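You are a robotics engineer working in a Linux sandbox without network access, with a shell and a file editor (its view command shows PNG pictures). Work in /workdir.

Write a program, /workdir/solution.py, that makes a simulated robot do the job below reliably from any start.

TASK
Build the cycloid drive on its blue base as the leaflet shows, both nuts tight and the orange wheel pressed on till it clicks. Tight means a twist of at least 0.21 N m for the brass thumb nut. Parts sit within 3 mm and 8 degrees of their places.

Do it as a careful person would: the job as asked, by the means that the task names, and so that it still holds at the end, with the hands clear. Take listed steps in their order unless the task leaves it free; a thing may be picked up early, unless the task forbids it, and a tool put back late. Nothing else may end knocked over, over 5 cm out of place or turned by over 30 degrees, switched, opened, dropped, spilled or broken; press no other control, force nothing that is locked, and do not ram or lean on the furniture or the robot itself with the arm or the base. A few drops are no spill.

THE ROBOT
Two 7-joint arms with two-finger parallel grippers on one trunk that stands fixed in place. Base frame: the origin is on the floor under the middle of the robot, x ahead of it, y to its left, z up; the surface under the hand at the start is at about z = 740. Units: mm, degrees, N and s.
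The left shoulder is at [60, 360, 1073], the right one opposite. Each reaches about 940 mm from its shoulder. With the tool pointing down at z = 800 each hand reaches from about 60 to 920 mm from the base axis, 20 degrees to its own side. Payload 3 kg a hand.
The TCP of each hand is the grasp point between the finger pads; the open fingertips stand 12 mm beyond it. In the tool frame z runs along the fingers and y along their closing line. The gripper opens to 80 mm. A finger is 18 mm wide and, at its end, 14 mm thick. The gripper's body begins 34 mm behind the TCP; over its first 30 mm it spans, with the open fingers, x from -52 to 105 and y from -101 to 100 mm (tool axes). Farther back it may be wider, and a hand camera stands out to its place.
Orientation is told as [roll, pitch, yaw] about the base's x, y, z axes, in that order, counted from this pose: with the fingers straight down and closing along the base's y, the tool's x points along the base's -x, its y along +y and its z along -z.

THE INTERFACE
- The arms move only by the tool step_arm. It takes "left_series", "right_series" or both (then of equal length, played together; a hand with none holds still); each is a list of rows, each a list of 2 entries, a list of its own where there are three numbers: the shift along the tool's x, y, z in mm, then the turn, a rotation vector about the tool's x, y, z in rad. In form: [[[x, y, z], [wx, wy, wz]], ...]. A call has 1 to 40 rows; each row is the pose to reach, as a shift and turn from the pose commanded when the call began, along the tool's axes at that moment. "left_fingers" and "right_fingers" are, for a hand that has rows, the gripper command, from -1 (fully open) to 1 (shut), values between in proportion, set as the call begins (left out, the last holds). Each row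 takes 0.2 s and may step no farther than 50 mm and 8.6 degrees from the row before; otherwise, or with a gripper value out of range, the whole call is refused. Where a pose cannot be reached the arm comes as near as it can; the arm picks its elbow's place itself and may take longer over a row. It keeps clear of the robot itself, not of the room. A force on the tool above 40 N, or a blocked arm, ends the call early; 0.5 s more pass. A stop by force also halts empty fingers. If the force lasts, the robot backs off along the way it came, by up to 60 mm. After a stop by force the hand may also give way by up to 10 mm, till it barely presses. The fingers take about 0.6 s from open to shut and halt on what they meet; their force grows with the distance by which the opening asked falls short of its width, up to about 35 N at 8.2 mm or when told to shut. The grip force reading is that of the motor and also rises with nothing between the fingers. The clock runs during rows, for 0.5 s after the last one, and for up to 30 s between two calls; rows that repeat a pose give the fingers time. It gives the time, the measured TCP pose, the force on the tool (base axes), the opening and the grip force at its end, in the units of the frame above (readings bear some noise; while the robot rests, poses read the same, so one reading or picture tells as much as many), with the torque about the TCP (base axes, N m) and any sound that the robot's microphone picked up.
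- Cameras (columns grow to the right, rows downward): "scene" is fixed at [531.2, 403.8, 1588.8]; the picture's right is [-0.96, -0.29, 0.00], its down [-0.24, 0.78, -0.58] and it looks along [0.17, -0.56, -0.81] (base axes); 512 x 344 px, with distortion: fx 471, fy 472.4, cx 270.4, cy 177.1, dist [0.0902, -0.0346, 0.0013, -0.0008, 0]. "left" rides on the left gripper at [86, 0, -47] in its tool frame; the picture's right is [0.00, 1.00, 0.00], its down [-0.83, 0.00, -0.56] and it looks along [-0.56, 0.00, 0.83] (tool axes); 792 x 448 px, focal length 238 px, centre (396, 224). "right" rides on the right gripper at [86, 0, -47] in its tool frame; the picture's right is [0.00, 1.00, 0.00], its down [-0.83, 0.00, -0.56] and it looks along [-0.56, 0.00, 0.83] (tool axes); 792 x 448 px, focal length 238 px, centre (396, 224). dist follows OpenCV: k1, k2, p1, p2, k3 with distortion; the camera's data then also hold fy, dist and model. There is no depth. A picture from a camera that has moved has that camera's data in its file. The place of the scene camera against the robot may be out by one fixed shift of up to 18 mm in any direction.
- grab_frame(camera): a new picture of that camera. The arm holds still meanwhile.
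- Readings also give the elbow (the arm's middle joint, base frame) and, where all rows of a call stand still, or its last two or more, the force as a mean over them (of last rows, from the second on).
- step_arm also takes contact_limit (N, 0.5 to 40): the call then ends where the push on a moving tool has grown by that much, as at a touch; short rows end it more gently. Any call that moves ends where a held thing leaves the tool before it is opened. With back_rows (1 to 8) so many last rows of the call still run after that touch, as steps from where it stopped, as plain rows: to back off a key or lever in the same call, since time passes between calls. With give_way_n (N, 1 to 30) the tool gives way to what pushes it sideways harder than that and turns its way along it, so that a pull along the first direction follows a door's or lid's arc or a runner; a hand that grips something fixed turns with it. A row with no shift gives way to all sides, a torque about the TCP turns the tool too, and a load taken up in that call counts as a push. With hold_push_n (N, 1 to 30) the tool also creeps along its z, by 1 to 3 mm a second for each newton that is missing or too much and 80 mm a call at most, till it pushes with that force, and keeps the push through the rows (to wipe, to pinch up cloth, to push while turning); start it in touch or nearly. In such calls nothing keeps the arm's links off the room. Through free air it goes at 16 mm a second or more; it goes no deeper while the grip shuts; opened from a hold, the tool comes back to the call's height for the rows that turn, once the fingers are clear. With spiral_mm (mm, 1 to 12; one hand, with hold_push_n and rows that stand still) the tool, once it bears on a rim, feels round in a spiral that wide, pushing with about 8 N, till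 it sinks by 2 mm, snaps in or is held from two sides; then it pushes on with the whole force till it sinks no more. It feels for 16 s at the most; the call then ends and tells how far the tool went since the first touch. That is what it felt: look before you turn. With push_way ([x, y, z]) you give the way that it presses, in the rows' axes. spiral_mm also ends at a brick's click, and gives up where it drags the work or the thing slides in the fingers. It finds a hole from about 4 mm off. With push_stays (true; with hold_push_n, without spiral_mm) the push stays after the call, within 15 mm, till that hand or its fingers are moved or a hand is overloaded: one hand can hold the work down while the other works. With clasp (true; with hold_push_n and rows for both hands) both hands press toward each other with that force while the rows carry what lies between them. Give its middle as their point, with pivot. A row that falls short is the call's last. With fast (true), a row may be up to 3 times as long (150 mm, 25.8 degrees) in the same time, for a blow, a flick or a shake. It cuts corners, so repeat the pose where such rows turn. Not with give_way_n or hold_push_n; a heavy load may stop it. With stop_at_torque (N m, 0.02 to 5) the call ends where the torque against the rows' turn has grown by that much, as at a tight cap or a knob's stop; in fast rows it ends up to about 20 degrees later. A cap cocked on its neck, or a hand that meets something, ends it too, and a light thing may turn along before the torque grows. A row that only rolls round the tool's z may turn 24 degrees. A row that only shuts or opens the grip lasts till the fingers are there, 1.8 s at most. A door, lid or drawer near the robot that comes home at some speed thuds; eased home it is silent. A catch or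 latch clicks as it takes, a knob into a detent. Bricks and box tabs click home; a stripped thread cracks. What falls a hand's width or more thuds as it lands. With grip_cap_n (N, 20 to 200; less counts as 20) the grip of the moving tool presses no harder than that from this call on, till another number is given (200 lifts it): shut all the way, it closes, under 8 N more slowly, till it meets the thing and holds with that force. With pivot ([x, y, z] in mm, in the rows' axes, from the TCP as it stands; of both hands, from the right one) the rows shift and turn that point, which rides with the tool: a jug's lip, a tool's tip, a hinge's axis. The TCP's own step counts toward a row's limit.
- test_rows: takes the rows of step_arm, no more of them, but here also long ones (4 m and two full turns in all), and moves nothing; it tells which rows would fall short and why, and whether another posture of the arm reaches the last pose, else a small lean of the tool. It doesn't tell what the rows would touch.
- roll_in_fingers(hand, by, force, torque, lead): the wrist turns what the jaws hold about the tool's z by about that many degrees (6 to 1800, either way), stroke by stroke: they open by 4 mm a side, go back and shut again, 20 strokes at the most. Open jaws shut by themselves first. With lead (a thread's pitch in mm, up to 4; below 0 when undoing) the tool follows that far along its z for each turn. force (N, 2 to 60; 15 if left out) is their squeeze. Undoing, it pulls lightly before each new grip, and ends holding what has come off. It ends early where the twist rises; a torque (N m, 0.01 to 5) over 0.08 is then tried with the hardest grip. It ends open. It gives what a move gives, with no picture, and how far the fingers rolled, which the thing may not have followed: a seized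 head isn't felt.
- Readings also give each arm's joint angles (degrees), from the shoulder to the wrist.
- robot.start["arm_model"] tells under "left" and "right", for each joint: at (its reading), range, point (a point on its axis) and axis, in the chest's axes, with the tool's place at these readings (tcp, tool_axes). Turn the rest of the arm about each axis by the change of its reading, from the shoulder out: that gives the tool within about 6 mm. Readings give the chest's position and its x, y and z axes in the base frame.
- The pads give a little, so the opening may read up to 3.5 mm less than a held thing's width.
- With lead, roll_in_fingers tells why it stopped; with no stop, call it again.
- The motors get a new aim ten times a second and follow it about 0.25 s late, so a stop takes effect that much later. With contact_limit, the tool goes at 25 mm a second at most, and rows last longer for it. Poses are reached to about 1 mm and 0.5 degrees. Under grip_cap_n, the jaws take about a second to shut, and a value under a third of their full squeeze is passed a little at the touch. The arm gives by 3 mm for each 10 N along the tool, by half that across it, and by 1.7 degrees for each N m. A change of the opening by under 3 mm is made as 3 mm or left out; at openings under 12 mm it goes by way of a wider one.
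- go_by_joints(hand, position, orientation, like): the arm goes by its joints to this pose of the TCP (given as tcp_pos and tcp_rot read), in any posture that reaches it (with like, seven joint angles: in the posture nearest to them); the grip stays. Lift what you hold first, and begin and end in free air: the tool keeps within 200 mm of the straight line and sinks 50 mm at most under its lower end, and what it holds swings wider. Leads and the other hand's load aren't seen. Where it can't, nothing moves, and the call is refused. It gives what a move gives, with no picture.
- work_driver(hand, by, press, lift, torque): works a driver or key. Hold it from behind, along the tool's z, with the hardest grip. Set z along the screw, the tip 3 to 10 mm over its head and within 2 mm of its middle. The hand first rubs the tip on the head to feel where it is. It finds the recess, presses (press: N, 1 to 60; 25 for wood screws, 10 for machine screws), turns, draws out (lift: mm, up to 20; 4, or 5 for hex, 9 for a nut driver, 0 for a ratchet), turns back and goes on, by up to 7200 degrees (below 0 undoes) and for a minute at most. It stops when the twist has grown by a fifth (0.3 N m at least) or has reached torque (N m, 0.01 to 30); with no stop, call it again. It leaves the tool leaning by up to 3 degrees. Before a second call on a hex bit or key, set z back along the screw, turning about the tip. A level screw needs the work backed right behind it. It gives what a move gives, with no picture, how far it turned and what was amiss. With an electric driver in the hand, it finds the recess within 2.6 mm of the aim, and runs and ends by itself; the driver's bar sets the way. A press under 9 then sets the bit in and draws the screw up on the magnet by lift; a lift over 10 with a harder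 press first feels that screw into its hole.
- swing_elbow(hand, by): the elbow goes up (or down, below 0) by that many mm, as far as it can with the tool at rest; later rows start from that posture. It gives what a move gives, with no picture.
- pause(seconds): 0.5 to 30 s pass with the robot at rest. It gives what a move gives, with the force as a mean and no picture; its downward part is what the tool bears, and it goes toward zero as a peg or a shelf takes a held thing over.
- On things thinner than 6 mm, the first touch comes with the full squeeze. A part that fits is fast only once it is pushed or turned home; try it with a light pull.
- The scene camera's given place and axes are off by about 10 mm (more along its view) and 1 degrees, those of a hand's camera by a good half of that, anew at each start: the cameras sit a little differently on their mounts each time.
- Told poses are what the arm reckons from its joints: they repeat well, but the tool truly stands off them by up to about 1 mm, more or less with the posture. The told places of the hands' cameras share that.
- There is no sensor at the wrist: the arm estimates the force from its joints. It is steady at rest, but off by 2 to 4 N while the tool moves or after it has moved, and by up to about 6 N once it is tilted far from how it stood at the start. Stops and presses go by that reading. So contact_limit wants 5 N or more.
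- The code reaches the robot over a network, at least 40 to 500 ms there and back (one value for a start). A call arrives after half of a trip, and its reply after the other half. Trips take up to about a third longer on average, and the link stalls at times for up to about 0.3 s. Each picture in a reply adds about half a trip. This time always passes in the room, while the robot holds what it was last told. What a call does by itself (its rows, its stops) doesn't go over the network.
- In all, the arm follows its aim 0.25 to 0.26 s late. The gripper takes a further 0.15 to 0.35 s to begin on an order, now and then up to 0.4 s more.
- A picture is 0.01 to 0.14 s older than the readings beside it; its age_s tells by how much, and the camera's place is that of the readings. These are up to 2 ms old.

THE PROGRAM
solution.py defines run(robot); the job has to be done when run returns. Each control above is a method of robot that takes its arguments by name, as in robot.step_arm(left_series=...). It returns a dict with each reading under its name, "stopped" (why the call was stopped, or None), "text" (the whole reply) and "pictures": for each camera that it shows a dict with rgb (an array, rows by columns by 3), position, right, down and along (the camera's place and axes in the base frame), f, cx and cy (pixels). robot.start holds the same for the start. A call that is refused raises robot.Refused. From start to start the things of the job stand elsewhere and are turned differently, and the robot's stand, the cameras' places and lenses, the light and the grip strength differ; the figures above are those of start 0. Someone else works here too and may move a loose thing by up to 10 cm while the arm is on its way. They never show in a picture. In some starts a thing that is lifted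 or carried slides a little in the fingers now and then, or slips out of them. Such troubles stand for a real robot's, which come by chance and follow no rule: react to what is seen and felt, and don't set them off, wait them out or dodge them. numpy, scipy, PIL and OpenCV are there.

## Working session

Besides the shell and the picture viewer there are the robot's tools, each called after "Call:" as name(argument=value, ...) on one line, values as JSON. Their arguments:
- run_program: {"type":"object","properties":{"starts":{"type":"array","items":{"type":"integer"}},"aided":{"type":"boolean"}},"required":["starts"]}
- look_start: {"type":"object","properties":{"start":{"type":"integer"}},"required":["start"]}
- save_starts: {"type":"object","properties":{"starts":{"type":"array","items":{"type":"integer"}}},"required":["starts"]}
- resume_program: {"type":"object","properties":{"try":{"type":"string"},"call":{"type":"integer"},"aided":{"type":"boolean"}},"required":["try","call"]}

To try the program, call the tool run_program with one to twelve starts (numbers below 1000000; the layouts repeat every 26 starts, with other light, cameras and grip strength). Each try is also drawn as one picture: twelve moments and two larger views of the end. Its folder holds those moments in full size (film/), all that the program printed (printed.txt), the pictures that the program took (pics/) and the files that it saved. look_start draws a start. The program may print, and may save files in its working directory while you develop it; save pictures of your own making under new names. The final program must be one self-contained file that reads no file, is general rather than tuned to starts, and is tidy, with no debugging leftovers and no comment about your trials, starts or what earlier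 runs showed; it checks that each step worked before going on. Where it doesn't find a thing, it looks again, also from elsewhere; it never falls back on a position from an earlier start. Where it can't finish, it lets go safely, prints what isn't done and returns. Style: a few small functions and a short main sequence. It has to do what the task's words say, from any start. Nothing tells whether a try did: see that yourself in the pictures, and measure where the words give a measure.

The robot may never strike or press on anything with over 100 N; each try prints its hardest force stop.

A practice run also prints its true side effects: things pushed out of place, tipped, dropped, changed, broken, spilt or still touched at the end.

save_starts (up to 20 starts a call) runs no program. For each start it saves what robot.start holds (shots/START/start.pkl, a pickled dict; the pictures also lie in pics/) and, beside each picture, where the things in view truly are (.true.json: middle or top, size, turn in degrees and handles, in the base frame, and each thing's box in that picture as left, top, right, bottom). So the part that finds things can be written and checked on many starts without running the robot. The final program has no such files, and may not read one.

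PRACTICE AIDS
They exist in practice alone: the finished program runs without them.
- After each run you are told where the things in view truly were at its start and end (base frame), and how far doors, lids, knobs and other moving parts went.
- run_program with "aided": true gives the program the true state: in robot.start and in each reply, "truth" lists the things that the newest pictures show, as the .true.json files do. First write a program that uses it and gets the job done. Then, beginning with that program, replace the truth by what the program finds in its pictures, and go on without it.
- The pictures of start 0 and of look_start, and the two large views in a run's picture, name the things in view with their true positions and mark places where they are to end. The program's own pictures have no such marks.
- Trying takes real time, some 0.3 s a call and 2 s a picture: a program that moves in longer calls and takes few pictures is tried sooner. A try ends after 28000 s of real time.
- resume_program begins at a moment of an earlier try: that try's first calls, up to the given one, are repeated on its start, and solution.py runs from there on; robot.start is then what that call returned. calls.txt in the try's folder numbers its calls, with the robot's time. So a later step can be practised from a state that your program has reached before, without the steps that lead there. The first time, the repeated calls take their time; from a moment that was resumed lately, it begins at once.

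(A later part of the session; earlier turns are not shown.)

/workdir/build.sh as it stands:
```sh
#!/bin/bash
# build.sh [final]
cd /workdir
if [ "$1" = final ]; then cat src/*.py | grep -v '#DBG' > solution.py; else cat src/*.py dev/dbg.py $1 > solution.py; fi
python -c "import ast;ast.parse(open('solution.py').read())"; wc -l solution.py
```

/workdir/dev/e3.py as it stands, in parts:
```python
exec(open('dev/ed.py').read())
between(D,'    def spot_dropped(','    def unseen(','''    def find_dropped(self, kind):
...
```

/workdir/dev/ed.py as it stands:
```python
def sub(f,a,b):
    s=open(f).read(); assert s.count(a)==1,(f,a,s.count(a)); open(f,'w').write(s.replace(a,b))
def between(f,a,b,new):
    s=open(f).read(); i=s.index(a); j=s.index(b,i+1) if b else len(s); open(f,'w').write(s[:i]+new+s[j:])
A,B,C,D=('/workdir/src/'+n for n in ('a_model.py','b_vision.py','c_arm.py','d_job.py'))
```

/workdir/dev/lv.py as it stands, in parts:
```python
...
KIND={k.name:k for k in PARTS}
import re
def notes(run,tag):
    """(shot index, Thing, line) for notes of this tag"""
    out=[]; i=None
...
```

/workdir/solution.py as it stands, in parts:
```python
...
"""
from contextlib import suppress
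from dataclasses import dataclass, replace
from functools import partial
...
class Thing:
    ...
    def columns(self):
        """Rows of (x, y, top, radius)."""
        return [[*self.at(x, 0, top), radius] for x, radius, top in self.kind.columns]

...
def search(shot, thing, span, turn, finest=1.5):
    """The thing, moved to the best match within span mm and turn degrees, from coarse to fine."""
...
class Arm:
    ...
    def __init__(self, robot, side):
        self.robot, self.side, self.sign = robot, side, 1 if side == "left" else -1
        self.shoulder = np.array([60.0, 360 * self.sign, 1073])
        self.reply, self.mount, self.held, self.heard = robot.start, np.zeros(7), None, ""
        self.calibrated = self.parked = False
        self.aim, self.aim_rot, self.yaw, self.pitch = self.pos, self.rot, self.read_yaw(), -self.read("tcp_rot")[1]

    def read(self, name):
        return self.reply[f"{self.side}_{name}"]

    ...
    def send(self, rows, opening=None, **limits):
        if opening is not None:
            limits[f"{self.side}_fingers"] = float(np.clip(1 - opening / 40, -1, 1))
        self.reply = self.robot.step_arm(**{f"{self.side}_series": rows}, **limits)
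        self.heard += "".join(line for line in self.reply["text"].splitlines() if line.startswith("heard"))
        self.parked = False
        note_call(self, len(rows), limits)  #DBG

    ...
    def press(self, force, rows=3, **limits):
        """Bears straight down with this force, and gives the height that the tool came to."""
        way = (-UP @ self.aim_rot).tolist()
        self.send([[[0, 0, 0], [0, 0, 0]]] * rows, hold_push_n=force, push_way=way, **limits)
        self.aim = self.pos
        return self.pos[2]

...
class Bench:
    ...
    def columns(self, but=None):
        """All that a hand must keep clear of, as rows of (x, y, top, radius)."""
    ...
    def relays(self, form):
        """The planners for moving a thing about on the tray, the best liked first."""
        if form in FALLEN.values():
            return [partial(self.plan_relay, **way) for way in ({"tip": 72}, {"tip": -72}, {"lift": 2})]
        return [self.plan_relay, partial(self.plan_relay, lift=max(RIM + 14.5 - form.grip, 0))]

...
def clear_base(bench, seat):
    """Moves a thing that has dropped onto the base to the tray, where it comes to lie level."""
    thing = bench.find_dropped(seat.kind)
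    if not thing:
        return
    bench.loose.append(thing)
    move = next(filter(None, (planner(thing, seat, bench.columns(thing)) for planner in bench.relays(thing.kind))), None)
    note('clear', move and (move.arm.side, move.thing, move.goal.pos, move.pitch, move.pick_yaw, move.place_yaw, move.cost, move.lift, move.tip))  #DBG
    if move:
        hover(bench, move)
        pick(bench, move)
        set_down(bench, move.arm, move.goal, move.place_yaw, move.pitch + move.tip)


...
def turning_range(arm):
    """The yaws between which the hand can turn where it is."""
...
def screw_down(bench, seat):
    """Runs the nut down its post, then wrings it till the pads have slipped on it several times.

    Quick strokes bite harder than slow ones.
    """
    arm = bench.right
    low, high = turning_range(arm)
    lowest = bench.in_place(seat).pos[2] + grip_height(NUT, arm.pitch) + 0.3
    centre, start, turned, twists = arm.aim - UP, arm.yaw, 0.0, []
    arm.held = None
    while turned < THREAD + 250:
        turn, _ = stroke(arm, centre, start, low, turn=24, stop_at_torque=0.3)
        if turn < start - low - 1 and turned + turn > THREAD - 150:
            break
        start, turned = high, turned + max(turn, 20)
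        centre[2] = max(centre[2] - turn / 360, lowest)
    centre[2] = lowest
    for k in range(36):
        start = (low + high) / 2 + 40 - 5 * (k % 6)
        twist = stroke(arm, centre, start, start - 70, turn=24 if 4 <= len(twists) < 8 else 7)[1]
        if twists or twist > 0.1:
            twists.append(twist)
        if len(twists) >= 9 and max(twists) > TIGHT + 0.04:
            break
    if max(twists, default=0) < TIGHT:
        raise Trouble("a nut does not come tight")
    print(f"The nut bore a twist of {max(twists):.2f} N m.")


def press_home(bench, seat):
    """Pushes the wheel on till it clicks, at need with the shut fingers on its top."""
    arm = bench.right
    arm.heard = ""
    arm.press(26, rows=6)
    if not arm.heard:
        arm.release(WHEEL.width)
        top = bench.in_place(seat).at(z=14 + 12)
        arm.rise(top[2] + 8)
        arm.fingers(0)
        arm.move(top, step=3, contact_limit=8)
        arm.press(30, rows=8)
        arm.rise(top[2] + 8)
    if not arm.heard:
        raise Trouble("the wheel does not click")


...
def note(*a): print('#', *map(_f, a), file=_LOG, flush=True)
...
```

```bash
cd /workdir; for r in runs/026_*; do echo "== $r"; grep -E "^# (DROP|LIES|clear)|left the tool|stopped in.*force" $r/log.txt | cut -c1-135 | tr '\n' ' ' | sed 's/# DROP/\n# DROP/g' | sed 's/# //g'; echo; done; grep -n -B3 -A3 "40 N\|force on" runs/025_start86/log.txt runs/026_start82/log.txt | cut -c1-260 | head -30
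```

```text
== runs/026_start79
40 65.3 r move 8 {'contact': 8} [793.8, -74.6, 828.6] [0.0, -0.2, -0.1] F [1.2, -1.5, 2.5] Tz 0.15 o 31.3 28.2 ["stopped in row 5 (righ 76 123.5 r move 6 {'contact': 8} [836.6, -75.0, 830.6] [0.1, -7.9, 11.8] F [2.2, -2.1, 4.1] Tz 0.02 o 16.6 28.2 ["stopped in row 4 (rig 92 149.8 l move 4 {'contact': 6} [676.4, 100.6, 766.0] [0.1, -0.1, 0.2] F [1.6, 1.4, 1.2] Tz 0.14 o 16.6 28.1 ["stopped in row 4 (left  176 285.3 l move 4 {'contact': 6} [707.8, 20.2, 767.6] [0.3, 11.9, -8.0] F [0.4, 1.9, 2.0] Tz 0.27 o 16.7 27.9 ["stopped in row 4 (left 190 307.4 r move 6 {'contact': 8} [767.2, -114.8, 827.6] [0.1, 0.0, 8.1] F [1.3, -0.9, 2.4] Tz 0.1 o 17.1 28.0 ["stopped in row 5 (righ 206 333.3 l move 4 {'contact': 6} [676.5, 100.1, 766.7] [0.2, 7.9, 0.0] F [0.6, 0.7, 2.3] Tz 0.11 o 17.1 27.6 ["stopped in row 4 (left  264 417.1 r move 13 {'contact': 8} [790.6, -5.1, 861.5] [0.0, -16.3, 72.0] F [0.0, -1.9, 3.8] Tz 0.02 o 15.1 28.3 ["stopped in row 4 (r 280 445.0 l move 4 {'contact': 6} [675.4, 98.8, 769.5] [0.2, 0.0, 0.0] F [1.1, -0.6, 2.9] Tz 0.27 o 15.5 28.1 ["stopped in row 4 (left  
DROP bridge travel [-24.47  -0.42  67.75] LIES [([-26.0, -1.0, 10.0], 44)] 
== runs/026_start80
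26 50.2 r move 8 {'contact': 8} [794.7, -175.5, 834.6] [0.1, 0.1, -13.0] F [1.0, 0.1, 1.1] Tz 0.09 o 19.1 33.2 ["stopped in row 5 (righ 45 83.7 r move 8 {'contact': 8} [795.3, -174.8, 829.7] [-0.1, -0.2, 0.2] F [-0.6, 0.5, 2.1] Tz 0.11 o 31.3 33.5 ["stopped in row 5 (rig 61 111.2 r move 6 {'contact': 8} [837.9, -175.3, 830.7] [0.1, -8.2, -0.3] F [-0.7, 0.6, 0.2] Tz 0.04 o 16.9 33.1 ["stopped in row 5 (ri 78 140.0 r move 6 {'contact': 8} [813.9, -135.0, 831.2] [0.0, -15.9, 96.0] F [1.6, 0.5, 0.6] Tz 0.19 o 17.2 32.9 ["stopped in row 5 (ri 98 178.6 l move 4 {'contact': 6} [691.6, 63.6, 766.3] [-0.1, 4.0, 0.3] F [0.7, -1.4, 1.6] Tz 0.0 o 16.8 33.7 ["stopped in row 4 (left h 124 227.8 r move 6 {'contact': 8} [813.7, -214.3, 830.2] [0.1, -0.1, -67.9] F [0.0, 1.3, 1.5] Tz 0.02 o 16.6 32.9 ["stopped in row 5 (r 152 276.0 r move 6 {'contact': 8} [767.4, -134.7, 829.1] [0.1, 0.0, -8.1] F [-0.4, 0.9, 1.5] Tz 0.08 o 17.2 33.2 ["stopped in row 5 (ri 196 356.5 l move 4 {'contact': 6} [756.5, -32.5, 769.1] [0.1, 16.1, 172.2] F [-0.2, -1.3, 0.5] Tz 0.13 o 16.6 33.0 ["stopped in row 4 ( 210 382.8 r move 6 {'contact': 8} [745.0, -175.2, 828.0] [0.2, 0.1, 0.1] F [0.3, 0.6, 1.3] Tz -0.04 o 16.9 32.9 ["stopped in row 6 (rig 257 460.1 r move 13 {'contact': 8} [791.1, -104.9, 858.5] [0.0, -0.1, 80.2] F [-0.1, 0.1, 0.7] Tz 0.06 o 15.4 33.0 ["stopped in row 6 ( 276 490.7 r move 13 {'contact': 8} [791.5, -245.9, 859.6] [0.0, -8.0, 83.9] F [0.5, 0.1, 1.7] Tz 0.18 o 14.9 32.9 ["stopped in row 5 (r 
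DROP bridge travel [-46.4   -0.52  66.59] LIES [([-52.0, 1.0, -13.0], 50)] 
== runs/026_start82

DROP cam descent [ 0.71 -0.22 45.81] LIES [([1.0, -0.0, 27.0], 12)] clear right <cam [ 795.61 -176.36  813.7 ] 0.0 s0.77> [724.47 -77.89 745.81] 0 -11.91 -12.00 3.92 0 0 68 132.5 r move 4 {'contact': 6} [724.7, -78.4, 763.5] [-0.2, -0.1, -11.7] F [0.5, 0.5, 1.6] Tz -0.04 o 19.2 43.9 ["stopped in row 4 (r 81 153.0 r move 8 {'contact': 8} [794.4, -176.2, 833.7] [0.0, 0.2, -11.3] F [-0.6, -1.0, 0.5] Tz 0.14 o 18.9 43.7 ["stopped in row 4 (r 
DROP cam bearing descent [-0.22 -0.53 84.49] LIES [([-1.0, 0.0, 8.0], 0)] 
DROP roller descent [-0.52  0.08 62.02] LIES [([-0.0, 0.0, 9.0], 0)] 133 228.1 r move 6 {'contact': 8} [813.3, -136.1, 831.8] [-0.1, -16.0, 96.2] F [-0.2, 0.2, 0.0] Tz 0.12 o 17.0 43.9 ["stopped in row 4  167 291.8 r move 6 {'contact': 8} [813.2, -215.4, 828.9] [0.1, 0.1, -68.1] F [0.0, -0.2, -1.0] Tz 0.0 o 16.6 43.9 ["stopped in row 4 (r 
DROP roller descent [-0.07  0.01 69.84] LIES [([0.0, 0.0, 9.0], 0), ([46.0, 0.0, 9.0], 0)] 224 386.0 r move 6 {'contact': 8} [766.7, -215.3, 829.6] [0.1, 0.1, 8.1] F [0.6, 1.0, -0.6] Tz 0.25 o 16.6 43.6 ["stopped in row 4 (rig 253 435.2 r move 6 {'contact': 8} [744.4, -175.5, 829.9] [0.0, 0.0, 0.3] F [0.2, 0.1, 0.2] Tz 0.06 o 16.6 43.9 ["stopped in row 4 (righ 
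DROP lobed disc travel [  8.43 -31.49  83.27] LIES [([4.0, -30.0, 27.0], 2)] clear right <lobed disc [ 797.55 -203.12  814.13] -34.3 s0.96> [ 643.6  -335.59  745.81] 0 20.00 0.00 3.20 0 0 
DROP hub descent [ 0.23 -0.01 41.69] LIES [([-0.0, 0.0, 31.0], 0)] clear right <hub [ 789.97 -176.39  805.12] 0.0 s0.90> [ 797.07 -325.72  745.81] 0 36.00 36.00 3.92 0 0 374 640.3 r move 4 {'contact': 6} [796.9, -325.7, 788.3] [-0.1, 0.1, 36.0] F [-0.1, -0.6, 1.2] Tz 0.05 o 16.0 44.3 ["stopped in row 4 ( 383 653.7 r move 3  [797.6, -325.7, 826.4] [0.0, -0.1, 33.9] F [0.3, -0.6, -1.5] Tz 0.12 o 0.0 34.0 ['stopped in row 3 (right hand): th 416 704.1 r move 13 {'contact': 8} [790.3, -104.9, 858.6] [-0.1, -0.1, 80.0] F [1.8, -1.3, 1.2] Tz -0.07 o 15.0 43.9 ["stopped in row 5 432 736.6 r move 13 {'contact': 8} [790.3, -245.0, 860.0] [-0.1, -7.8, 83.9] F [1.0, -1.1, 1.0] Tz 0.23 o 14.7 44.0 ["stopped in row 5  
DROP top bearing descent [-0.4   0.29 48.17] LIES [([-1.0, -0.0, 4.0], 0)] 
DROP nut descent [ 1.18  0.11 43.8 ] LIES [([0.0, -0.0, 14.0], 0)] clear right <nut [ 790.06 -245.19  834.95] 0.0 s0.95> [ 761.01 -297.8   745.81] 0 100.00 100.00 7.72 0 0 516 864.3 r move 4 {'contact': 6} [760.8, -297.2, 760.9] [0.0, 0.0, 100.1] F [0.4, 0.5, 0.7] Tz 0.16 o 26.9 43.7 ["stopped in row 4 (ri 588 1002.0 r move 3 {'fast': 1} [788.9, -252.4, 844.3] [0.0, -0.5, 68.2] F [-1.2, 0.9, -1.6] Tz -0.02 o 26.6 43.9 ['stops so far: 1, th 611 1035.4 r move 3 {'contact': 8} [792.1, -114.4, 849.0] [0.0, 0.0, 100.0] F [-0.1, 0.2, 2.0] Tz 0.2 o 27.2 43.5 ['stops so far: 1, th 
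DROP wheel descent [ 0.02 -0.55 28.89] LIES [] clear right <wheel [ 790.19 -180.62  837.73] 0.0 s0.93> [705.98 -80.44 745.81] 0 -4.00 -4.00 3.44 0 0 728 1245.0 r move 4 {'contact': 6} [705.0, -79.8, 759.8] [0.1, 0.1, -3.9] F [1.4, -0.4, 1.2] Tz 0.08 o 46.1 42.4 ['stops so far: 1, the 
== runs/026_start85

DROP cam descent [-0.2  -0.28 64.91] LIES [([-0.0, -0.0, 9.0], 0)] 
DROP cam bearing descent [ 0.17  0.6  74.08] LIES [([1.0, 1.0, 9.0], 0)] 62 102.3 l move 4 {'contact': 6} [724.4, 20.0, 766.6] [0.2, 3.8, -15.8] F [0.7, 1.0, 0.4] Tz -0.06 o 17.0 35.2 ["stopped in row 4 (left 76 127.5 r move 6 {'contact': 8} [835.8, -74.8, 829.7] [0.1, -8.0, 7.9] F [1.0, 1.5, -0.3] Tz 0.06 o 16.5 34.6 ["stopped in row 5 (righ 105 177.1 r move 6 {'contact': 8} [812.9, -34.2, 830.2] [0.1, -7.7, 64.1] F [0.4, 1.2, 1.2] Tz 0.38 o 16.5 35.3 ["stopped in row 5 (rig 121 207.2 l move 4 {'contact': 6} [709.1, 20.4, 768.3] [0.1, -24.2, 0.1] F [0.0, -0.8, -0.2] Tz -0.09 o 16.5 35.4 ["stopped in row 4 (l 135 231.8 r move 6 {'contact': 8} [813.1, -113.8, 828.5] [-0.1, -0.1, -68.1] F [1.4, 1.5, 0.4] Tz 0.24 o 16.6 35.4 ["stopped in row 5 ( 165 282.3 r move 6 {'contact': 8} [766.7, -34.1, 828.7] [0.3, -0.1, -8.0] F [0.7, 0.5, 1.6] Tz 0.19 o 16.8 35.8 ["stopped in row 5 (rig 209 358.3 l move 4 {'contact': 6} [676.9, 100.4, 766.6] [0.1, 7.8, 0.0] F [0.8, -1.5, 0.7] Tz -0.24 o 17.0 34.9 ["stopped in row 4 (lef 
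DROP lobed disc travel [  7.63 -56.41  83.5 ] LIES [([25.0, -46.0, 13.0], 22)] 
== runs/026_start88
26 44.8 r move 8 {'contact': 8} [794.1, -125.2, 834.5] [-0.1, -0.1, -13.1] F [-1.6, 0.4, 0.4] Tz 0.07 o 19.1 30.0 ["stopped in row 4 (r 
DROP cam bearing descent [-0.42 -0.18 70.63] LIES [([-1.0, 0.0, 7.0], 0)] 
DROP roller travel [-5.57 18.9  82.94] LIES [([-5.0, 19.0, 9.0], 0)] clear right <roller [ 830.73 -105.8   796.5 ] 0.0 s1.00> [740.1  -11.62 746.78] -24 152.00 112.00 36.63 0 0 112 208.7 r move 6 {'contact': 8} [836.9, -124.9, 831.1] [0.0, -8.0, -0.1] F [-0.6, 0.4, 1.0] Tz -0.06 o 17.2 29.6 ["stopped in row 5 ( 
DROP roller travel [-18.49  21.41  84.58] LIES [([16.0, -20.0, 9.0], 180), ([22.0, -40.0, 9.0], 0)] clear right <roller [ 829.79 -104.63  796.52] 0.0 s1.00> [740.1  -11.62 746.78] 32 88.00 0.00 43.05 0 0 193 382.2 r move 6 {'contact': 8} [814.2, -85.2, 832.0] [0.1, -8.0, 71.9] F [-0.7, 0.9, 1.1] Tz -0.01 o 16.6 30.4 ["stopped in row 5 (r 209 410.0 l move 4 {'contact': 6} [739.3, 5.5, 769.6] [-0.2, 31.9, -172.2] F [0.2, 1.4, 3.3] Tz -0.1 o 16.8 29.4 ["stopped in row 4 (le 223 433.8 r move 6 {'contact': 8} [813.7, -164.2, 830.1] [0.1, 0.2, -68.1] F [-0.8, 1.2, 2.1] Tz -0.06 o 16.6 29.7 ["stopped in row 4 ( 253 483.6 r move 6 {'contact': 8} [767.8, -85.1, 828.6] [-0.1, -0.1, -7.9] F [-1.1, 0.4, 2.6] Tz -0.04 o 16.9 29.6 ["stopped in row 4 ( 
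DROP roller travel [-10.25  58.93  84.01] LIES [([-8.0, 59.0, 8.0], 0), ([47.0, -0.0, 8.0], 0), ([46.0, 80.0, 8.0], 180)] clear right <roller [ 759.07 -107.3   796.76] 0.0 s1.00> [692.24 -59.77 746.78] -20 108.00 104.00 42.26 0 0 315 624.1 r move 4 {'contact': 6} [692.2, -59.3, 771.6] [-0.2, 20.0, 103.7] F [-1.1, 1.8, 1.7] Tz 0.0 o 16.3 29.9 ["stopped in row 4 (r 356 687.9 r move 6 {'contact': 8} [744.2, -124.9, 829.6] [-0.2, -0.1, 0.1] F [-1.2, 0.3, 1.8] Tz 0.05 o 17.2 30.3 ["stopped in row 4 (r 
DROP lobed disc descent [ 0.26 -0.36 72.93] LIES [([-2.0, -1.0, 8.0], 0)] 
DROP hub travel [-14.42 -38.81  61.92] LIES [([-77.0, -72.0, -29.0], 142)] 
== runs/026_start90

DROP cam descent [ 0.32 -0.62 69.7 ] LIES [([2.0, -1.0, 28.0], 20)] clear right <cam [ 796.06 -177.18  813.73] 0.0 s0.93> [741.09 -63.95 745.94] 0 -19.99 -20.00 4.40 0 0 68 119.9 r move 4 {'contact': 6} [741.8, -64.2, 764.5] [0.1, 0.1, -19.8] F [-0.2, -2.1, -0.8] Tz -0.18 o 19.4 31.7 ["stopped in row 4 ( 85 145.3 r move 8 {'contact': 8} [793.3, -178.1, 833.9] [-0.1, 0.0, -15.2] F [-1.6, -3.5, -0.9] Tz -0.01 o 19.4 31.9 ["stopped in row 5 
DROP cam bearing descent [-1.63  0.06 75.11] LIES [([-1.0, 0.0, 8.0], 0)] 131 210.9 r move 6 {'contact': 8} [812.4, -137.1, 830.4] [0.1, -15.8, 100.1] F [-0.2, -1.4, 1.2] Tz -0.09 o 17.3 32.1 ["stopped in row  151 245.9 l move 4 {'contact': 6} [691.1, 62.9, 766.4] [0.1, 4.2, -0.2] F [0.3, -0.9, 0.8] Tz 0.13 o 16.6 32.7 ["stopped in row 4 (left 
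DROP roller travel [-21.66  48.95  85.93] LIES [([-35.0, 79.0, 9.0], 90), ([22.0, 41.0, 9.0], 0)] clear None 
DROP roller travel [-2.68 24.05 85.65] LIES [([-69.0, 82.0, -41.0], 180), ([13.0, 0.0, 9.0], 90), ([46.0, 1.0, 9.0], 0)] clear None 271 512.0 r move 6 {'contact': 8} [766.1, -137.3, 833.1] [0.1, 0.0, -4.0] F [-0.4, -2.7, 1.2] Tz -0.18 o 16.6 31.7 ["stopped in row 4 ( 301 567.4 r move 6 {'contact': 8} [766.9, -217.9, 828.8] [0.1, -0.1, 8.2] F [-1.2, -3.0, -2.5] Tz 0.01 o 16.9 32.0 ["stopped in row 5 ( clear None clear None 
runs/025_start86/log.txt-32-# hold <cam [ 792.83 -275.09  886.83] -1.7 s0.76> [-0.55  0.04  0.82] 0.00
runs/025_start86/log.txt-33-# base <base [ 790.17 -275.96  795.9 ] -0.2 s0.93> [-0.09 -0.6  -0.1 ]
runs/025_start86/log.txt-34-25 54.2 r move 5  [793.7, -276.0, 841.3] [0.0, 0.0, -10.7] F [-0.3, 0.8, -1.7] Tz 0.09 o 18.9 41.8 
runs/025_start86/log.txt:35:26 56.0 r move 8 {'contact': 8} [793.9, -275.8, 834.1] [0.0, 0.1, -10.7] F [-0.6, 0.4, -1.1] Tz 0.13 o 18.9 41.9 ["stopped in row 4 (right hand): the force on the tool changed by as much as was asked; the commanded pose now lies on 
runs/025_start86/log.txt-36-27 57.8 r insert 4 {'hold_pu': 8} [793.9, -275.6, 827.5] [0.0, 0.2, -10.7] F [0.3, -0.4, -2.2] Tz 0.25 o 18.9 41.8 
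runs/025_start86/log.txt-37-28 59.5 r insert 4 {'hold_pu': 8} [793.7, -275.6, 813.2] [0.0, 0.0, -10.7] F [1.0, -0.3, -1.7] Tz 0.2 o 18.9 41.9 
runs/025_start86/log.txt-38-# insert 0 0.94 [-0.16  0.42  0.94]
--
runs/025_start86/log.txt-56-# hold <cam bearing [ 793.95 -275.43  887.24] 67.8 s0.97> [-0.09 -0.03  0.13] 0.00
runs/025_start86/log.txt-57-# base <base [ 790.5  -275.7   796.17] -0.6 s0.93> [ 0.19 -0.19  0.18]
runs/025_start86/log.txt-58-41 84.9 r move 5  [793.9, -275.1, 839.5] [-0.2, 0.2, 0.3] F [-0.3, 0.1, -2.3] Tz 0.09 o 31.2 42.2 
runs/025_start86/log.txt:59:42 86.8 r move 8 {'contact': 8} [794.8, -274.8, 829.3] [-0.2, 0.2, 0.3] F [-0.4, -0.4, -1.1] Tz 0.18 o 31.2 42.8 ["stopped in row 5 (right hand): the force on the tool changed by as much as was asked; the commanded pose now lies on 
runs/025_start86/log.txt-60-43 88.6 r insert 4 {'hold_pu': 8} [795.3, -274.8, 829.1] [-0.2, 0.0, 0.3] F [-1.9, 0.0, 7.9] Tz 0.16 o 31.2 41.8 
runs/025_start86/log.txt-61-44 95.9 r insert 3 {'hold_pu': 9, 'spiral_': 3} [792.7, -276.1, 810.8] [0.6, -4.7, -0.1] F [-0.4, 0.1, 0.3] Tz 0.29 o 31.0 42.2 ['the right tool went since the first touch: [-2.6, -1.4, -18.8]', 'stopped in row 3 (right hand): it sa
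runs/025_start86/log.txt-62-# insert 0 -0.13 [-1.21 -0.52 -0.13]
--
runs/025_start86/log.txt-80-# hold <roller [ 834.21 -275.68  882.97] -35.6 s0.55> [-0.1  -0.08  0.67] 0.00
runs/025_start86/log.txt-81-# base <base [ 790.43 -275.13  795.85] -0.1 s0.97> [-0.12  0.32 -0.18]
runs/025_start86/log.txt-82-57 117.8 r move 5  [836.8, -275.2, 838.3] [0.2, -0.6, -0.1] F [-0.4, -0.1, -1.2] Tz 0.28 o 16.9 42.4 
runs/025_start86/log.txt:83:58 119.6 r move 6 {'contact': 8} [836.4, -275.2, 827.8] [0.2, -0.5, -0.1] F [-1.2, 0.1, -1.1] Tz 0.19 o 16.9 41.7 ["stopped in row 4 (right hand): the force on the tool changed by as much as was asked; the commanded pose now lies on
runs/025_start86/log.txt-84-59 121.5 r insert 4 {'hold_pu': 8} [836.4, -275.2, 815.9] [0.2, -0.5, -0.1] F [-6.4, -1.2, 1.4] Tz 0.35 o 16.9 42.2 
runs/025_start86/log.txt-85-# insert 0 0.24 [-0.51 -0.02  0.24]
runs/025_start86/log.txt-86-60 123.8 r release 1 {'fingers': 0.35} [836.3, -275.2, 815.9] [0.2, -0.6, -0.1] F [-0.5, 0.0, -0.7] Tz 0.29 o 25.9 0.0 
--
runs/025_start86/log.txt-165-# hold <roller [ 767.46 -235.63  881.06] 64.0 s0.66> [-0.08 -0.01  0.65] 0.00
runs/025_start86/log.txt-166-# base <base [ 789.86 -275.21  795.91] -0.2 s0.78> [-0.39  0.35 -0.06]
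runs/025_start86/log.txt-167-112 217.8 r move 5  [766.4, -235.9, 839.3] [0.0, -8.1, 80.0] F [0.1, 1.3, -1.0] Tz 0.3 o 16.3 42.4 
runs/025_start86/log.txt:168:113 219.8 r move 6 {'contact': 8} [767.6, -236.0, 830.4] [0.1, -8.1, 80.0] F [-0.1, -0.6, -0.4] Tz 0.25 o 16.3 41.8 ["stopped in row 5 (right hand): the force on the tool changed by as much as was asked; the commanded pose now lies
runs/025_start86/log.txt-169-114 221.5 r insert 4 {'hold_pu': 8} [767.5, -236.0, 830.1] [-0.1, -8.0, 79.9] F [-2.4, -2.2, 7.7] Tz 0.23 o 16.3 41.6 
runs/025_start86/log.txt-170-115 224.5 r insert 3 {'hold_pu': 9, 'spiral_': 3} [766.9, -236.1, 817.0] [-0.6, -8.4, 80.1] F [1.0, -0.1, 0.1] Tz 0.2 o 16.3 42.4 ['the right tool went since the first touch: [-0.5, 0.0, -13.1]', 'stopped in row 3 (right hand): it 
```

```bash
cd /workdir; for r in 025_start86 026_start82; do echo == $r; n=$(grep -n "stops so far" runs/$r/log.txt | head -1 | cut -d: -f1); sed -n "$((n-22)),$((n+3))p" runs/$r/log.txt | grep -v release | cut -c1-190; done
```

```text
== 025_start86
414 796.3 r move 3 {'fast': 1} [789.9, -205.7, 845.6] [-0.4, -8.1, 87.7] F [-1.8, 0.1, -0.7] Tz 0.23 o 35.9 0.1 
415 797.9 r stroke 1 {'fingers': 1.0} [790.0, -206.1, 845.4] [-0.3, -8.1, 87.2] F [1.2, 0.9, -0.4] Tz 0.24 o 27.1 41.9 
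416 800.9 r move 10  [789.8, -206.0, 845.1] [0.2, -8.2, 17.6] F [-1.7, 1.2, -0.9] Tz 0.6 o 27.1 41.6 
# stroke 87.00 17.00 0.50
418 804.0 r move 3 {'fast': 1} [790.1, -206.6, 845.5] [0.1, -7.9, 82.5] F [0.5, -0.5, 0.4] Tz 0.16 o 36.1 0.1 
419 805.6 r stroke 1 {'fingers': 1.0} [790.1, -206.2, 845.5] [0.1, -8.0, 82.0] F [-0.4, -0.4, 0.6] Tz 0.05 o 26.8 41.6 
420 808.6 r move 10  [790.5, -205.8, 845.2] [0.3, -8.3, 12.5] F [-0.7, 1.2, -0.9] Tz 0.58 o 27.1 41.8 
# stroke 82.00 12.00 0.41
422 812.1 r move 3 {'fast': 1} [790.0, -205.8, 845.7] [0.1, -8.0, 77.4] F [0.6, -0.4, -0.6] Tz 0.15 o 36.1 0.1 
423 813.6 r stroke 1 {'fingers': 1.0} [790.2, -206.1, 845.6] [0.1, -8.0, 77.0] F [-2.0, -1.2, 1.6] Tz 0.18 o 26.8 42.1 
424 815.4 r move 3 {'fast': 1} [790.0, -205.9, 845.0] [0.0, -8.3, 7.3] F [-2.8, 1.0, 0.7] Tz 0.28 o 27.1 42.4 
# stroke 77.00 7.00 0.20
426 818.7 r move 4 {'fast': 1} [790.3, -206.2, 845.8] [0.0, -8.0, 102.6] F [0.7, -0.2, -0.8] Tz 0.1 o 36.0 0.0 
427 820.1 r stroke 1 {'fingers': 1.0} [790.7, -205.9, 845.9] [-0.1, -8.1, 102.1] F [3.9, 1.7, -0.7] Tz 0.28 o 26.7 41.8 
428 821.7 r move 3 {'fast': 1} [789.4, -205.7, 845.1] [0.0, -8.0, 32.3] F [-1.8, 0.8, -1.8] Tz 0.15 o 27.1 42.5 
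# stroke 102.00 32.00 0.06
430 825.3 r move 3 {'fast': 1} [789.5, -205.8, 845.0] [0.0, -8.1, 97.7] F [-1.2, 0.2, -0.4] Tz 0.23 o 36.0 0.0 
431 826.9 r stroke 1 {'fingers': 1.0} [789.7, -206.0, 846.1] [-0.2, -8.1, 97.3] F [3.0, 2.7, 0.0] Tz 0.05 o 26.8 41.9 
432 828.4 r move 3 {'fast': 1} [788.4, -205.8, 845.2] [0.0, -8.1, 73.5] F [-4.1, -0.2, 1.9] Tz 0.36 o 26.8 41.9 ['stops so far: 1, the hardest at 40 N', 'stopped in row 3 (right hand): the f
# stroke 97.00 73.50 0.28
434 831.8 r move 1 {'fast': 1} [790.4, -205.5, 845.2] [-0.1, -8.0, 91.2] F [-0.6, -0.4, -0.3] Tz 0.09 o 35.9 0.1 ['stops so far: 1, the hardest at 40 N']
== 026_start82
570 974.1 r move 3 {'fast': 1} [788.7, -251.9, 844.0] [-0.2, -0.2, 88.6] F [0.8, -1.0, 0.5] Tz -0.16 o 35.8 0.0 
571 975.5 r stroke 1 {'fingers': 1.0} [788.5, -252.4, 844.2] [-0.2, -0.2, 88.3] F [0.0, -0.3, 0.5] Tz 0.0 o 26.9 43.9 
572 978.3 r move 10  [789.2, -252.8, 844.1] [0.0, -0.5, 18.6] F [0.4, -0.7, -0.1] Tz 0.14 o 26.9 44.0 
# stroke 88.00 18.00 0.21
574 981.1 r move 3 {'fast': 1} [789.5, -252.7, 844.4] [-0.2, -0.3, 83.6] F [-0.6, -2.0, -1.4] Tz 0.05 o 35.8 0.1 
575 982.4 r stroke 1 {'fingers': 1.0} [788.9, -252.7, 844.0] [-0.1, -0.3, 83.2] F [0.2, 0.2, -1.1] Tz 0.06 o 27.2 44.1 
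576 985.2 r move 10  [788.9, -253.0, 844.1] [0.0, -0.6, 14.2] F [0.7, 0.4, -1.3] Tz 0.26 o 26.9 44.4 
# stroke 83.00 13.00 0.41
578 988.0 r move 3 {'fast': 1} [789.5, -252.2, 844.9] [-0.4, -0.2, 78.7] F [-0.2, 0.5, 0.5] Tz 0.08 o 35.8 0.1 
579 989.4 r stroke 1 {'fingers': 1.0} [789.2, -252.1, 844.9] [-0.2, -0.2, 78.2] F [-3.4, -1.1, 2.5] Tz 0.16 o 27.2 44.2 
580 990.7 r move 3 {'fast': 1} [789.2, -252.8, 844.2] [0.0, -0.5, 8.9] F [0.6, -1.0, 0.2] Tz 0.41 o 26.9 43.4 
# stroke 78.00 8.00 0.29
582 993.8 r move 3 {'fast': 1} [789.2, -252.3, 844.1] [-0.2, -0.2, 73.5] F [1.4, 0.7, 0.5] Tz 0.02 o 35.8 0.1 
583 995.2 r stroke 1 {'fingers': 1.0} [788.8, -252.3, 844.0] [-0.2, -0.2, 73.1] F [0.8, 1.8, 1.1] Tz -0.1 o 26.9 43.7 
584 996.5 r move 3 {'fast': 1} [789.2, -253.0, 844.2] [0.0, -0.7, 3.6] F [1.4, 1.4, 1.0] Tz 0.35 o 27.2 43.7 
# stroke 73.00 3.00 0.33
586 999.5 r move 4 {'fast': 1} [789.3, -252.0, 843.9] [-0.3, -0.2, 98.6] F [1.5, -0.3, -0.4] Tz -0.06 o 36.2 0.0 
587 1000.7 r stroke 1 {'fingers': 1.0} [788.6, -252.8, 844.1] [-0.1, -0.2, 98.3] F [-1.6, -1.8, -0.7] Tz -0.07 o 26.9 44.3 
588 1002.0 r move 3 {'fast': 1} [788.9, -252.4, 844.3] [0.0, -0.5, 68.2] F [-1.2, 0.9, -1.6] Tz -0.02 o 26.6 43.9 ['stops so far: 1, the hardest at 40 N', 'stopped in row 3 (right hand): the
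# stroke 98.00 68.20 -0.08
590 1004.5 r move 2 {'fast': 1} [788.2, -252.3, 843.9] [-0.1, -0.4, 93.6] F [1.5, 0.7, -1.0] Tz -0.11 o 35.8 0.0 ['stops so far: 1, the hardest at 40 N']
```

```bash
cd /workdir; for r in 025_start86 026_start80; do echo == $r; n=$(grep -n " take .* o \(0\|[0-9]\|1[0-4]\|19\|2[0-9]\)\.[0-9] " runs/$r/log.txt | cut -d: -f1 | while read k; do sed -n "$((k+1))p" runs/$r/log.txt | grep -q release && echo $k; done | head -1); sed -n "$((n-10)),$((n+1))p" runs/$r/log.txt | cut -c1-200; done
```

```text
== 025_start86
# base <base [ 790.31 -275.16  796.  ] 0.0 s0.91> [-0.11 -0.04  0.03]
# seated <roller [ 836.19 -274.97  795.62] 0.0 s0.92> [-0.12  0.18 -0.36] 0.00
# MOUNT roller [23.   39.84  0.  ]
# plan right <roller [793.65 -87.64 746.01] 0.0 s0.99> [ 813.3  -235.32  795.98] 0 16.00 68.00 4.91 0 0
63 128.2 r move 4 {'fast': 1, 'fingers': 0.3} [793.3, -87.9, 901.4] [-0.3, -0.3, 15.9] F [0.3, -0.1, -0.7] Tz 0.18 o 28.9 0.0 
64 130.0 r move 4  [793.5, -87.8, 827.9] [-0.1, -0.3, 15.8] F [0.2, 0.8, -0.5] Tz 0.09 o 28.9 0.1 
65 shot 16 look_closely 
# close <roller [792.22 -87.42 746.01] 0.0 s1.00> [-1.43  0.22  0.  ]
66 133.1 r move 4  [792.6, -87.6, 781.7] [-0.1, -0.1, 16.3] F [-0.5, 0.0, -1.5] Tz 0.27 o 28.9 0.1 
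67 135.1 r move 5 {'contact': 9} [792.4, -87.9, 766.5] [-0.1, -0.1, 15.8] F [0.3, -0.5, -1.3] Tz 0.15 o 28.9 0.2 
68 136.6 r take 1 {'fingers': 1.0} [792.4, -88.0, 766.4] [-0.1, -0.1, 15.8] F [0.1, -0.7, -1.6] Tz 0.15 o 0.0 32.5 
69 138.2 r release 1 {'fingers': 0.35} [792.4, -88.0, 766.4] [-0.1, -0.1, 15.8] F [0.2, -0.6, -1.5] Tz 0.15 o 25.9 0.0 
== 026_start80
99 180.3 l release 1 {'fingers': 0.35} [691.6, 63.6, 766.3] [-0.1, 4.0, 0.3] F [0.7, -1.4, 1.4] Tz 0.01 o 25.8 0.1 
100 182.0 l move 4  [691.0, 63.8, 901.7] [-0.1, 4.0, 0.3] F [2.5, -0.2, -1.5] Tz -0.03 o 25.8 0.0 
# plan right <roller [691.41  63.58 746.27] 152.1 s0.00> [ 813.89 -214.86  796.17] 0 -56.00 -68.00 4.08 0 0
101 184.5 l move 8 {'fast': 1} [498.5, 429.8, 990.9] [-0.4, -0.2, 0.3] F [0.9, -2.9, -0.5] Tz -0.06 o 25.8 0.0 
102 187.2 r move 9 {'fast': 1, 'fingers': 0.3} [692.9, 64.5, 901.7] [0.1, -0.1, -56.1] F [0.1, 2.0, -0.6] Tz 0.03 o 29.2 0.0 
103 189.5 r move 4  [693.6, 63.6, 828.9] [0.1, -0.1, -56.2] F [0.3, 1.2, -0.7] Tz 0.09 o 29.2 0.1 
104 shot 22 look_closely 
# close <roller [691.82  64.95 746.27] 152.1 s1.00> [0.41 1.36 0.  ]
105 192.8 r move 4  [691.4, 64.7, 783.0] [0.1, -0.1, -56.2] F [-0.3, 1.7, 0.8] Tz 0.03 o 29.2 0.1 
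106 194.6 r move 5 {'contact': 9} [691.6, 65.2, 767.3] [0.1, -0.1, -56.2] F [1.1, 0.2, 3.2] Tz 0.03 o 29.2 0.1 
107 196.2 r take 1 {'fingers': 1.0} [691.7, 65.1, 767.4] [0.1, -0.1, -56.2] F [1.2, 0.1, 3.1] Tz 0.03 o 0.0 25.4 
108 197.8 r release 1 {'fingers': 0.35} [691.7, 65.1, 767.4] [0.1, -0.1, -56.2] F [1.2, 0.2, 3.1] Tz 0.03 o 26.0 0.1 
```

```bash
cd /workdir; cat dev/nuts.py; for r in 022 025 026; do python dev/nuts.py $r | awk '{for(i=1;i<=NF;i++){if($i=="grip")g=$(i+1); if($i=="wrings")w=$(i+1)}; print g, $NF}' | sort -n | tr '\n' ';'; echo; done; grep -n -A22 "def screw_down" runs/022_start48/solution.py | tail -10
```

```text
exec(open('/workdir/dev/lv.py').read())
import sys
for f in sorted(sum((glob.glob(f'runs/{a}*/log.txt') for a in sys.argv[1:]),[])):
    run=f.split('/')[1]; S=pickle.load(open(f'runs/{run}/shots.pkl','rb')); lines=open(f).read().split('# MOUNT nut')[1:]
    for part in lines:
        part=part.split('# MOUNT')[0]; sh=re.findall(r'shot (\d+) (\w+)',part)
        ins=[int(i) for i,t in sh if t=='insert']; 
        if not ins or not S[ins[0]]['truth']: continue
        d=S[ins[0]]; n0=[x for x in d['truth'] if 'nut' in x['name'] and x['centre'][2]>860]; b0=[x['yaw'] for x in d['truth'] if 'bearing bridge' in x['name']]
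        e=[int(i) for i,t in sh if t=='seated']
        n1=e and [x for x in S[e[0]]['truth'] if 'nut' in x['name'] and gap(x['centre'],d['pos'])<9]; b1=e and [x['yaw'] for x in S[e[0]]['truth'] if 'bearing bridge' in x['name']]
        g=re.findall(r" take .* (\S+) *$",part,re.M); il=re.search(r'# insert 0 (\S+)',part)[1]; z=re.findall(r'\d+ \S+ r insert .*?\] \[',part)[-1].split(',')[-1][:6]
        print(run,part[:9],'grip',g[-1],'left',il,z,'wrings',part.count('# wring'),n0 and n0[0]['yaw'],n1 and n1[0]['yaw'],'over',n0 and n1 and wrap(n0[0]['yaw']-b0[0]+20-n1[0]['yaw']+b1[0]))
26.1 13.0;26.3 12.0;29.9 13.0;30.1 12.0;30.5 13.0;31.0 12.0;31.0 16.0;31.1 13.0;31.1 15.0;31.2 12.0;31.2 13.0;31.2 15.0;31.6 13.0;32.2 16.0;33.1 14.0;33.2 24.0;34.2 19.0;34.5 18.0;35.1 21.0;35.5 21.0;37.6 20.0;37.9 21.0;38.9 23.0;39.1 23.0;


1011-    centre[2] = lowest
1012-    for k in range(36):
1013-        start = (low + high) / 2 + 40 - 5 * (k % 6)
1014-        twist = stroke(arm, centre, start, start - 56, turn=7)[1]
1015-        if twists or twist > 0.1:
1016-            twists.append(twist)
1017-        if len(twists) >= 7 and max(twists) > TIGHT + 0.04:
1018-            break
1019-    if max(twists, default=0) < TIGHT:
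1020-        raise Trouble("a nut does not come tight")Traceback (most recent call last):
  File "/workdir/dev/nuts.py", line 12, in <module>
    g=re.findall(r" take .* (\S+) *$",part,re.M); il=re.search(r'# insert 0 (\S+)',part)[1]; z=re.findall(r'\d+ \S+ r insert .*?\] \[',part)[-1].split(',')[-1][:6]
                                                                                               ~~~~~~~~~~~~~~~~~~~~~~~~~~~~~~~~~~~~~~~~~~~~~^^^^
IndexError: list index out of range
Traceback (most recent call last):
  File "/workdir/dev/nuts.py", line 12, in <module>
    g=re.findall(r" take .* (\S+) *$",part,re.M); il=re.search(r'# insert 0 (\S+)',part)[1]; z=re.findall(r'\d+ \S+ r insert .*?\] \[',part)[-1].split(',')[-1][:6]
                                                     ~~~~~~~~~~~~~~~~~~~~~~~~~~~~~~~~~~~^^^
TypeError: 'NoneType' object is not subscriptable
```

```bash
cd /workdir; grep -ho "heard[^]]*" runs/02[456]*/log.txt | cut -c1-100 | sort | uniq -c; cat > dev/e4.py <<'EOF'
exec(open('dev/ed.py').read())
sub(D,'''    Quick strokes bite harder than slow ones.
    """
    arm = bench.right
    low, high = turning_range(arm)
''','''    A weak grip is helped by a few quick strokes, which bite harder than slow ones.
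    """
    arm = bench.right
    low, high = turning_range(arm)
    weak = arm.read("finger_force") < 35
''')
sub(D,"turn=24 if 4 <= len(twists) < 8 else 7","turn=24 if weak and 4 <= len(twists) < 8 else 7")
sub(D,'''    move = next(filter(None, (planner(thing, seat, bench.columns(thing)) for planner in bench.relays(thing.kind))), None)
''','''    moves = (planner(thing, seat, bench.columns(thing)) for planner in bench.relays(thing.kind))
    move = next(filter(None, moves), None)
''')
EOF
python dev/e4.py; ./build.sh final; awk 'length>120' solution.py; python - <<'EOF'
import ast,re
src=open('/workdir/solution.py').read(); t=ast.parse(src)
names=[n.name for n in ast.walk(t) if isinstance(n,(ast.FunctionDef,ast.ClassDef))]+[x.id for n in t.body if isinstance(n,ast.Assign) for tt in n.targets for x in ast.walk(tt) if isinstance(x,ast.Name)]+[a.asname or a.name for n in t.body if isinstance(n,(ast.Import,ast.ImportFrom)) for a in n.names]
print('once:',[n for n in names if len(re.findall(r'\b'+n+r'\b',src))<2])
print([ (n.name,n.end_lineno-n.lineno+1) for n in ast.walk(t) if isinstance(n,ast.FunctionDef) and n.end_lineno-n.lineno>22])
print(re.findall(r'\n\n\n\n+.*',src), 'note(' in src, 'truth' in src, 'open(' in src)
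EOF
grep -n "# ------" solution.py; sed -n '/^def fetch/,/^def insert/p;/^def mount/,/^def turning_range/p' solution.py
```

```text
     12 heard: snap'
      2 heard: snap', 'stops so far: 1, the hardest at 40 N'
      4 heard: thud'
1162 solution.py
once: []
[('detect', 28), ('insert', 28), ('mount', 30), ('screw_down', 28), ('move', 29)]
[] False False False
48:# ---------------------------------------------------------------- the kit
178:# ---------------------------------------------------------------- seeing
434:# ---------------------------------------------------------------- the arms
578:# ---------------------------------------------------------------- choosing a grasp
671:# ---------------------------------------------------------------- the bench
858:# ---------------------------------------------------------------- handling
1130:# ---------------------------------------------------------------- the job
def fetch(bench, seat):
    """Brings a thing for the seat into the right hand, by way of a nearer place if need be. Gives that last move."""
    surveys = 0
    for _ in range(10):
        goal = bench.in_place(seat)
        move = bench.plan(goal)
        if not move and surveys == 2:
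            break
        if not move:
            bench.survey([seat.kind])
            if bench.unseen(seat.kind):
                clear_base(bench, goal)
            surveys += 1
        elif look_closely(bench, move):
            pick(bench, move)
            if move.goal is goal:
                return move
            set_down(bench, move.arm, move.goal, move.place_yaw, move.pitch + move.tip)
    raise Trouble(f"no {seat.kind.name} is to be found where a hand can take it")


def insert(bench, move, seat, entry):
def mount(bench, kind, place, entry, yaw=0.0, stop=None, fasten=None):
    """Puts one part on its place on the base, and sees that it sits there.

    stop is the height to which the fingers bring it, if that isn't its last; fasten then does the rest.
    """
    seat = Thing(kind, np.array(place, float), yaw)
    brought = seat if stop is None else replace(seat, pos=np.r_[seat.pos[:2], stop])
    for _ in range(5):
        try:
            move = fetch(bench, brought)
            if not insert(bench, move, brought, entry):
                put_back(bench)
                continue
            if fasten:
                fasten(bench, seat)
            bench.right.release(kind.width)
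            thing = seated(bench, seat) or (seat if fasten else None)
        except Slipped as why:
            print(f"Trying again: {why}.")
            for arm in (bench.left, bench.right):
                if not arm.parked:
                    arm.release(kind.width)
                    arm.rise()
            over_seat = gap(bench.right.pos, bench.in_place(seat).pos) < 20
            thing = seated(bench, seat) if over_seat and not fasten else None
        if thing:
            bench.built.append(thing)
            return thing
        bench.loose = []
    raise Trouble(f"the {kind.name} does not go onto its place")


def turning_range(arm):
```

```bash
cd /workdir; cat > dev/e5.py <<'EOF'
exec(open('dev/ed.py').read())
sub(C,'''        self.reply, self.mount, self.held, self.heard = robot.start, np.zeros(7), None, ""
        self.calibrated = self.parked = False
''','''        self.reply, self.mount, self.held = robot.start, np.zeros(7), None
        self.calibrated = self.parked = self.clicked = False
''')
sub(C,'''        self.heard += "".join(line for line in self.reply["text"].splitlines() if line.startswith("heard"))
''','''        self.clicked |= bool(re.search("^heard.*(snap|click)", self.reply["text"], re.MULTILINE))
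''')
sub(A,'''from contextlib import suppress
''','''import re
from contextlib import suppress
''')
sub(D,'''    arm.heard = ""
    arm.press(26, rows=6)
    if not arm.heard:''','''    arm.clicked = False
    arm.press(26, rows=6)
    if not arm.clicked:''')
sub(D,'''    if not arm.heard:
        raise''','''    if not arm.clicked:
        raise''')
EOF
python dev/e5.py; ./build.sh final; grep -n "heard\|clicked" solution.py; python -c "
import solution; print('ok')"; rm -rf __pycache__
```

```text
1163 solution.py
455:        self.calibrated = self.parked = self.clicked = False
486:        self.clicked |= bool(re.search("^heard.*(snap|click)", self.reply["text"], re.MULTILINE))
1117:    arm.clicked = False
1119:    if not arm.clicked:
1127:    if not arm.clicked:
ok
```

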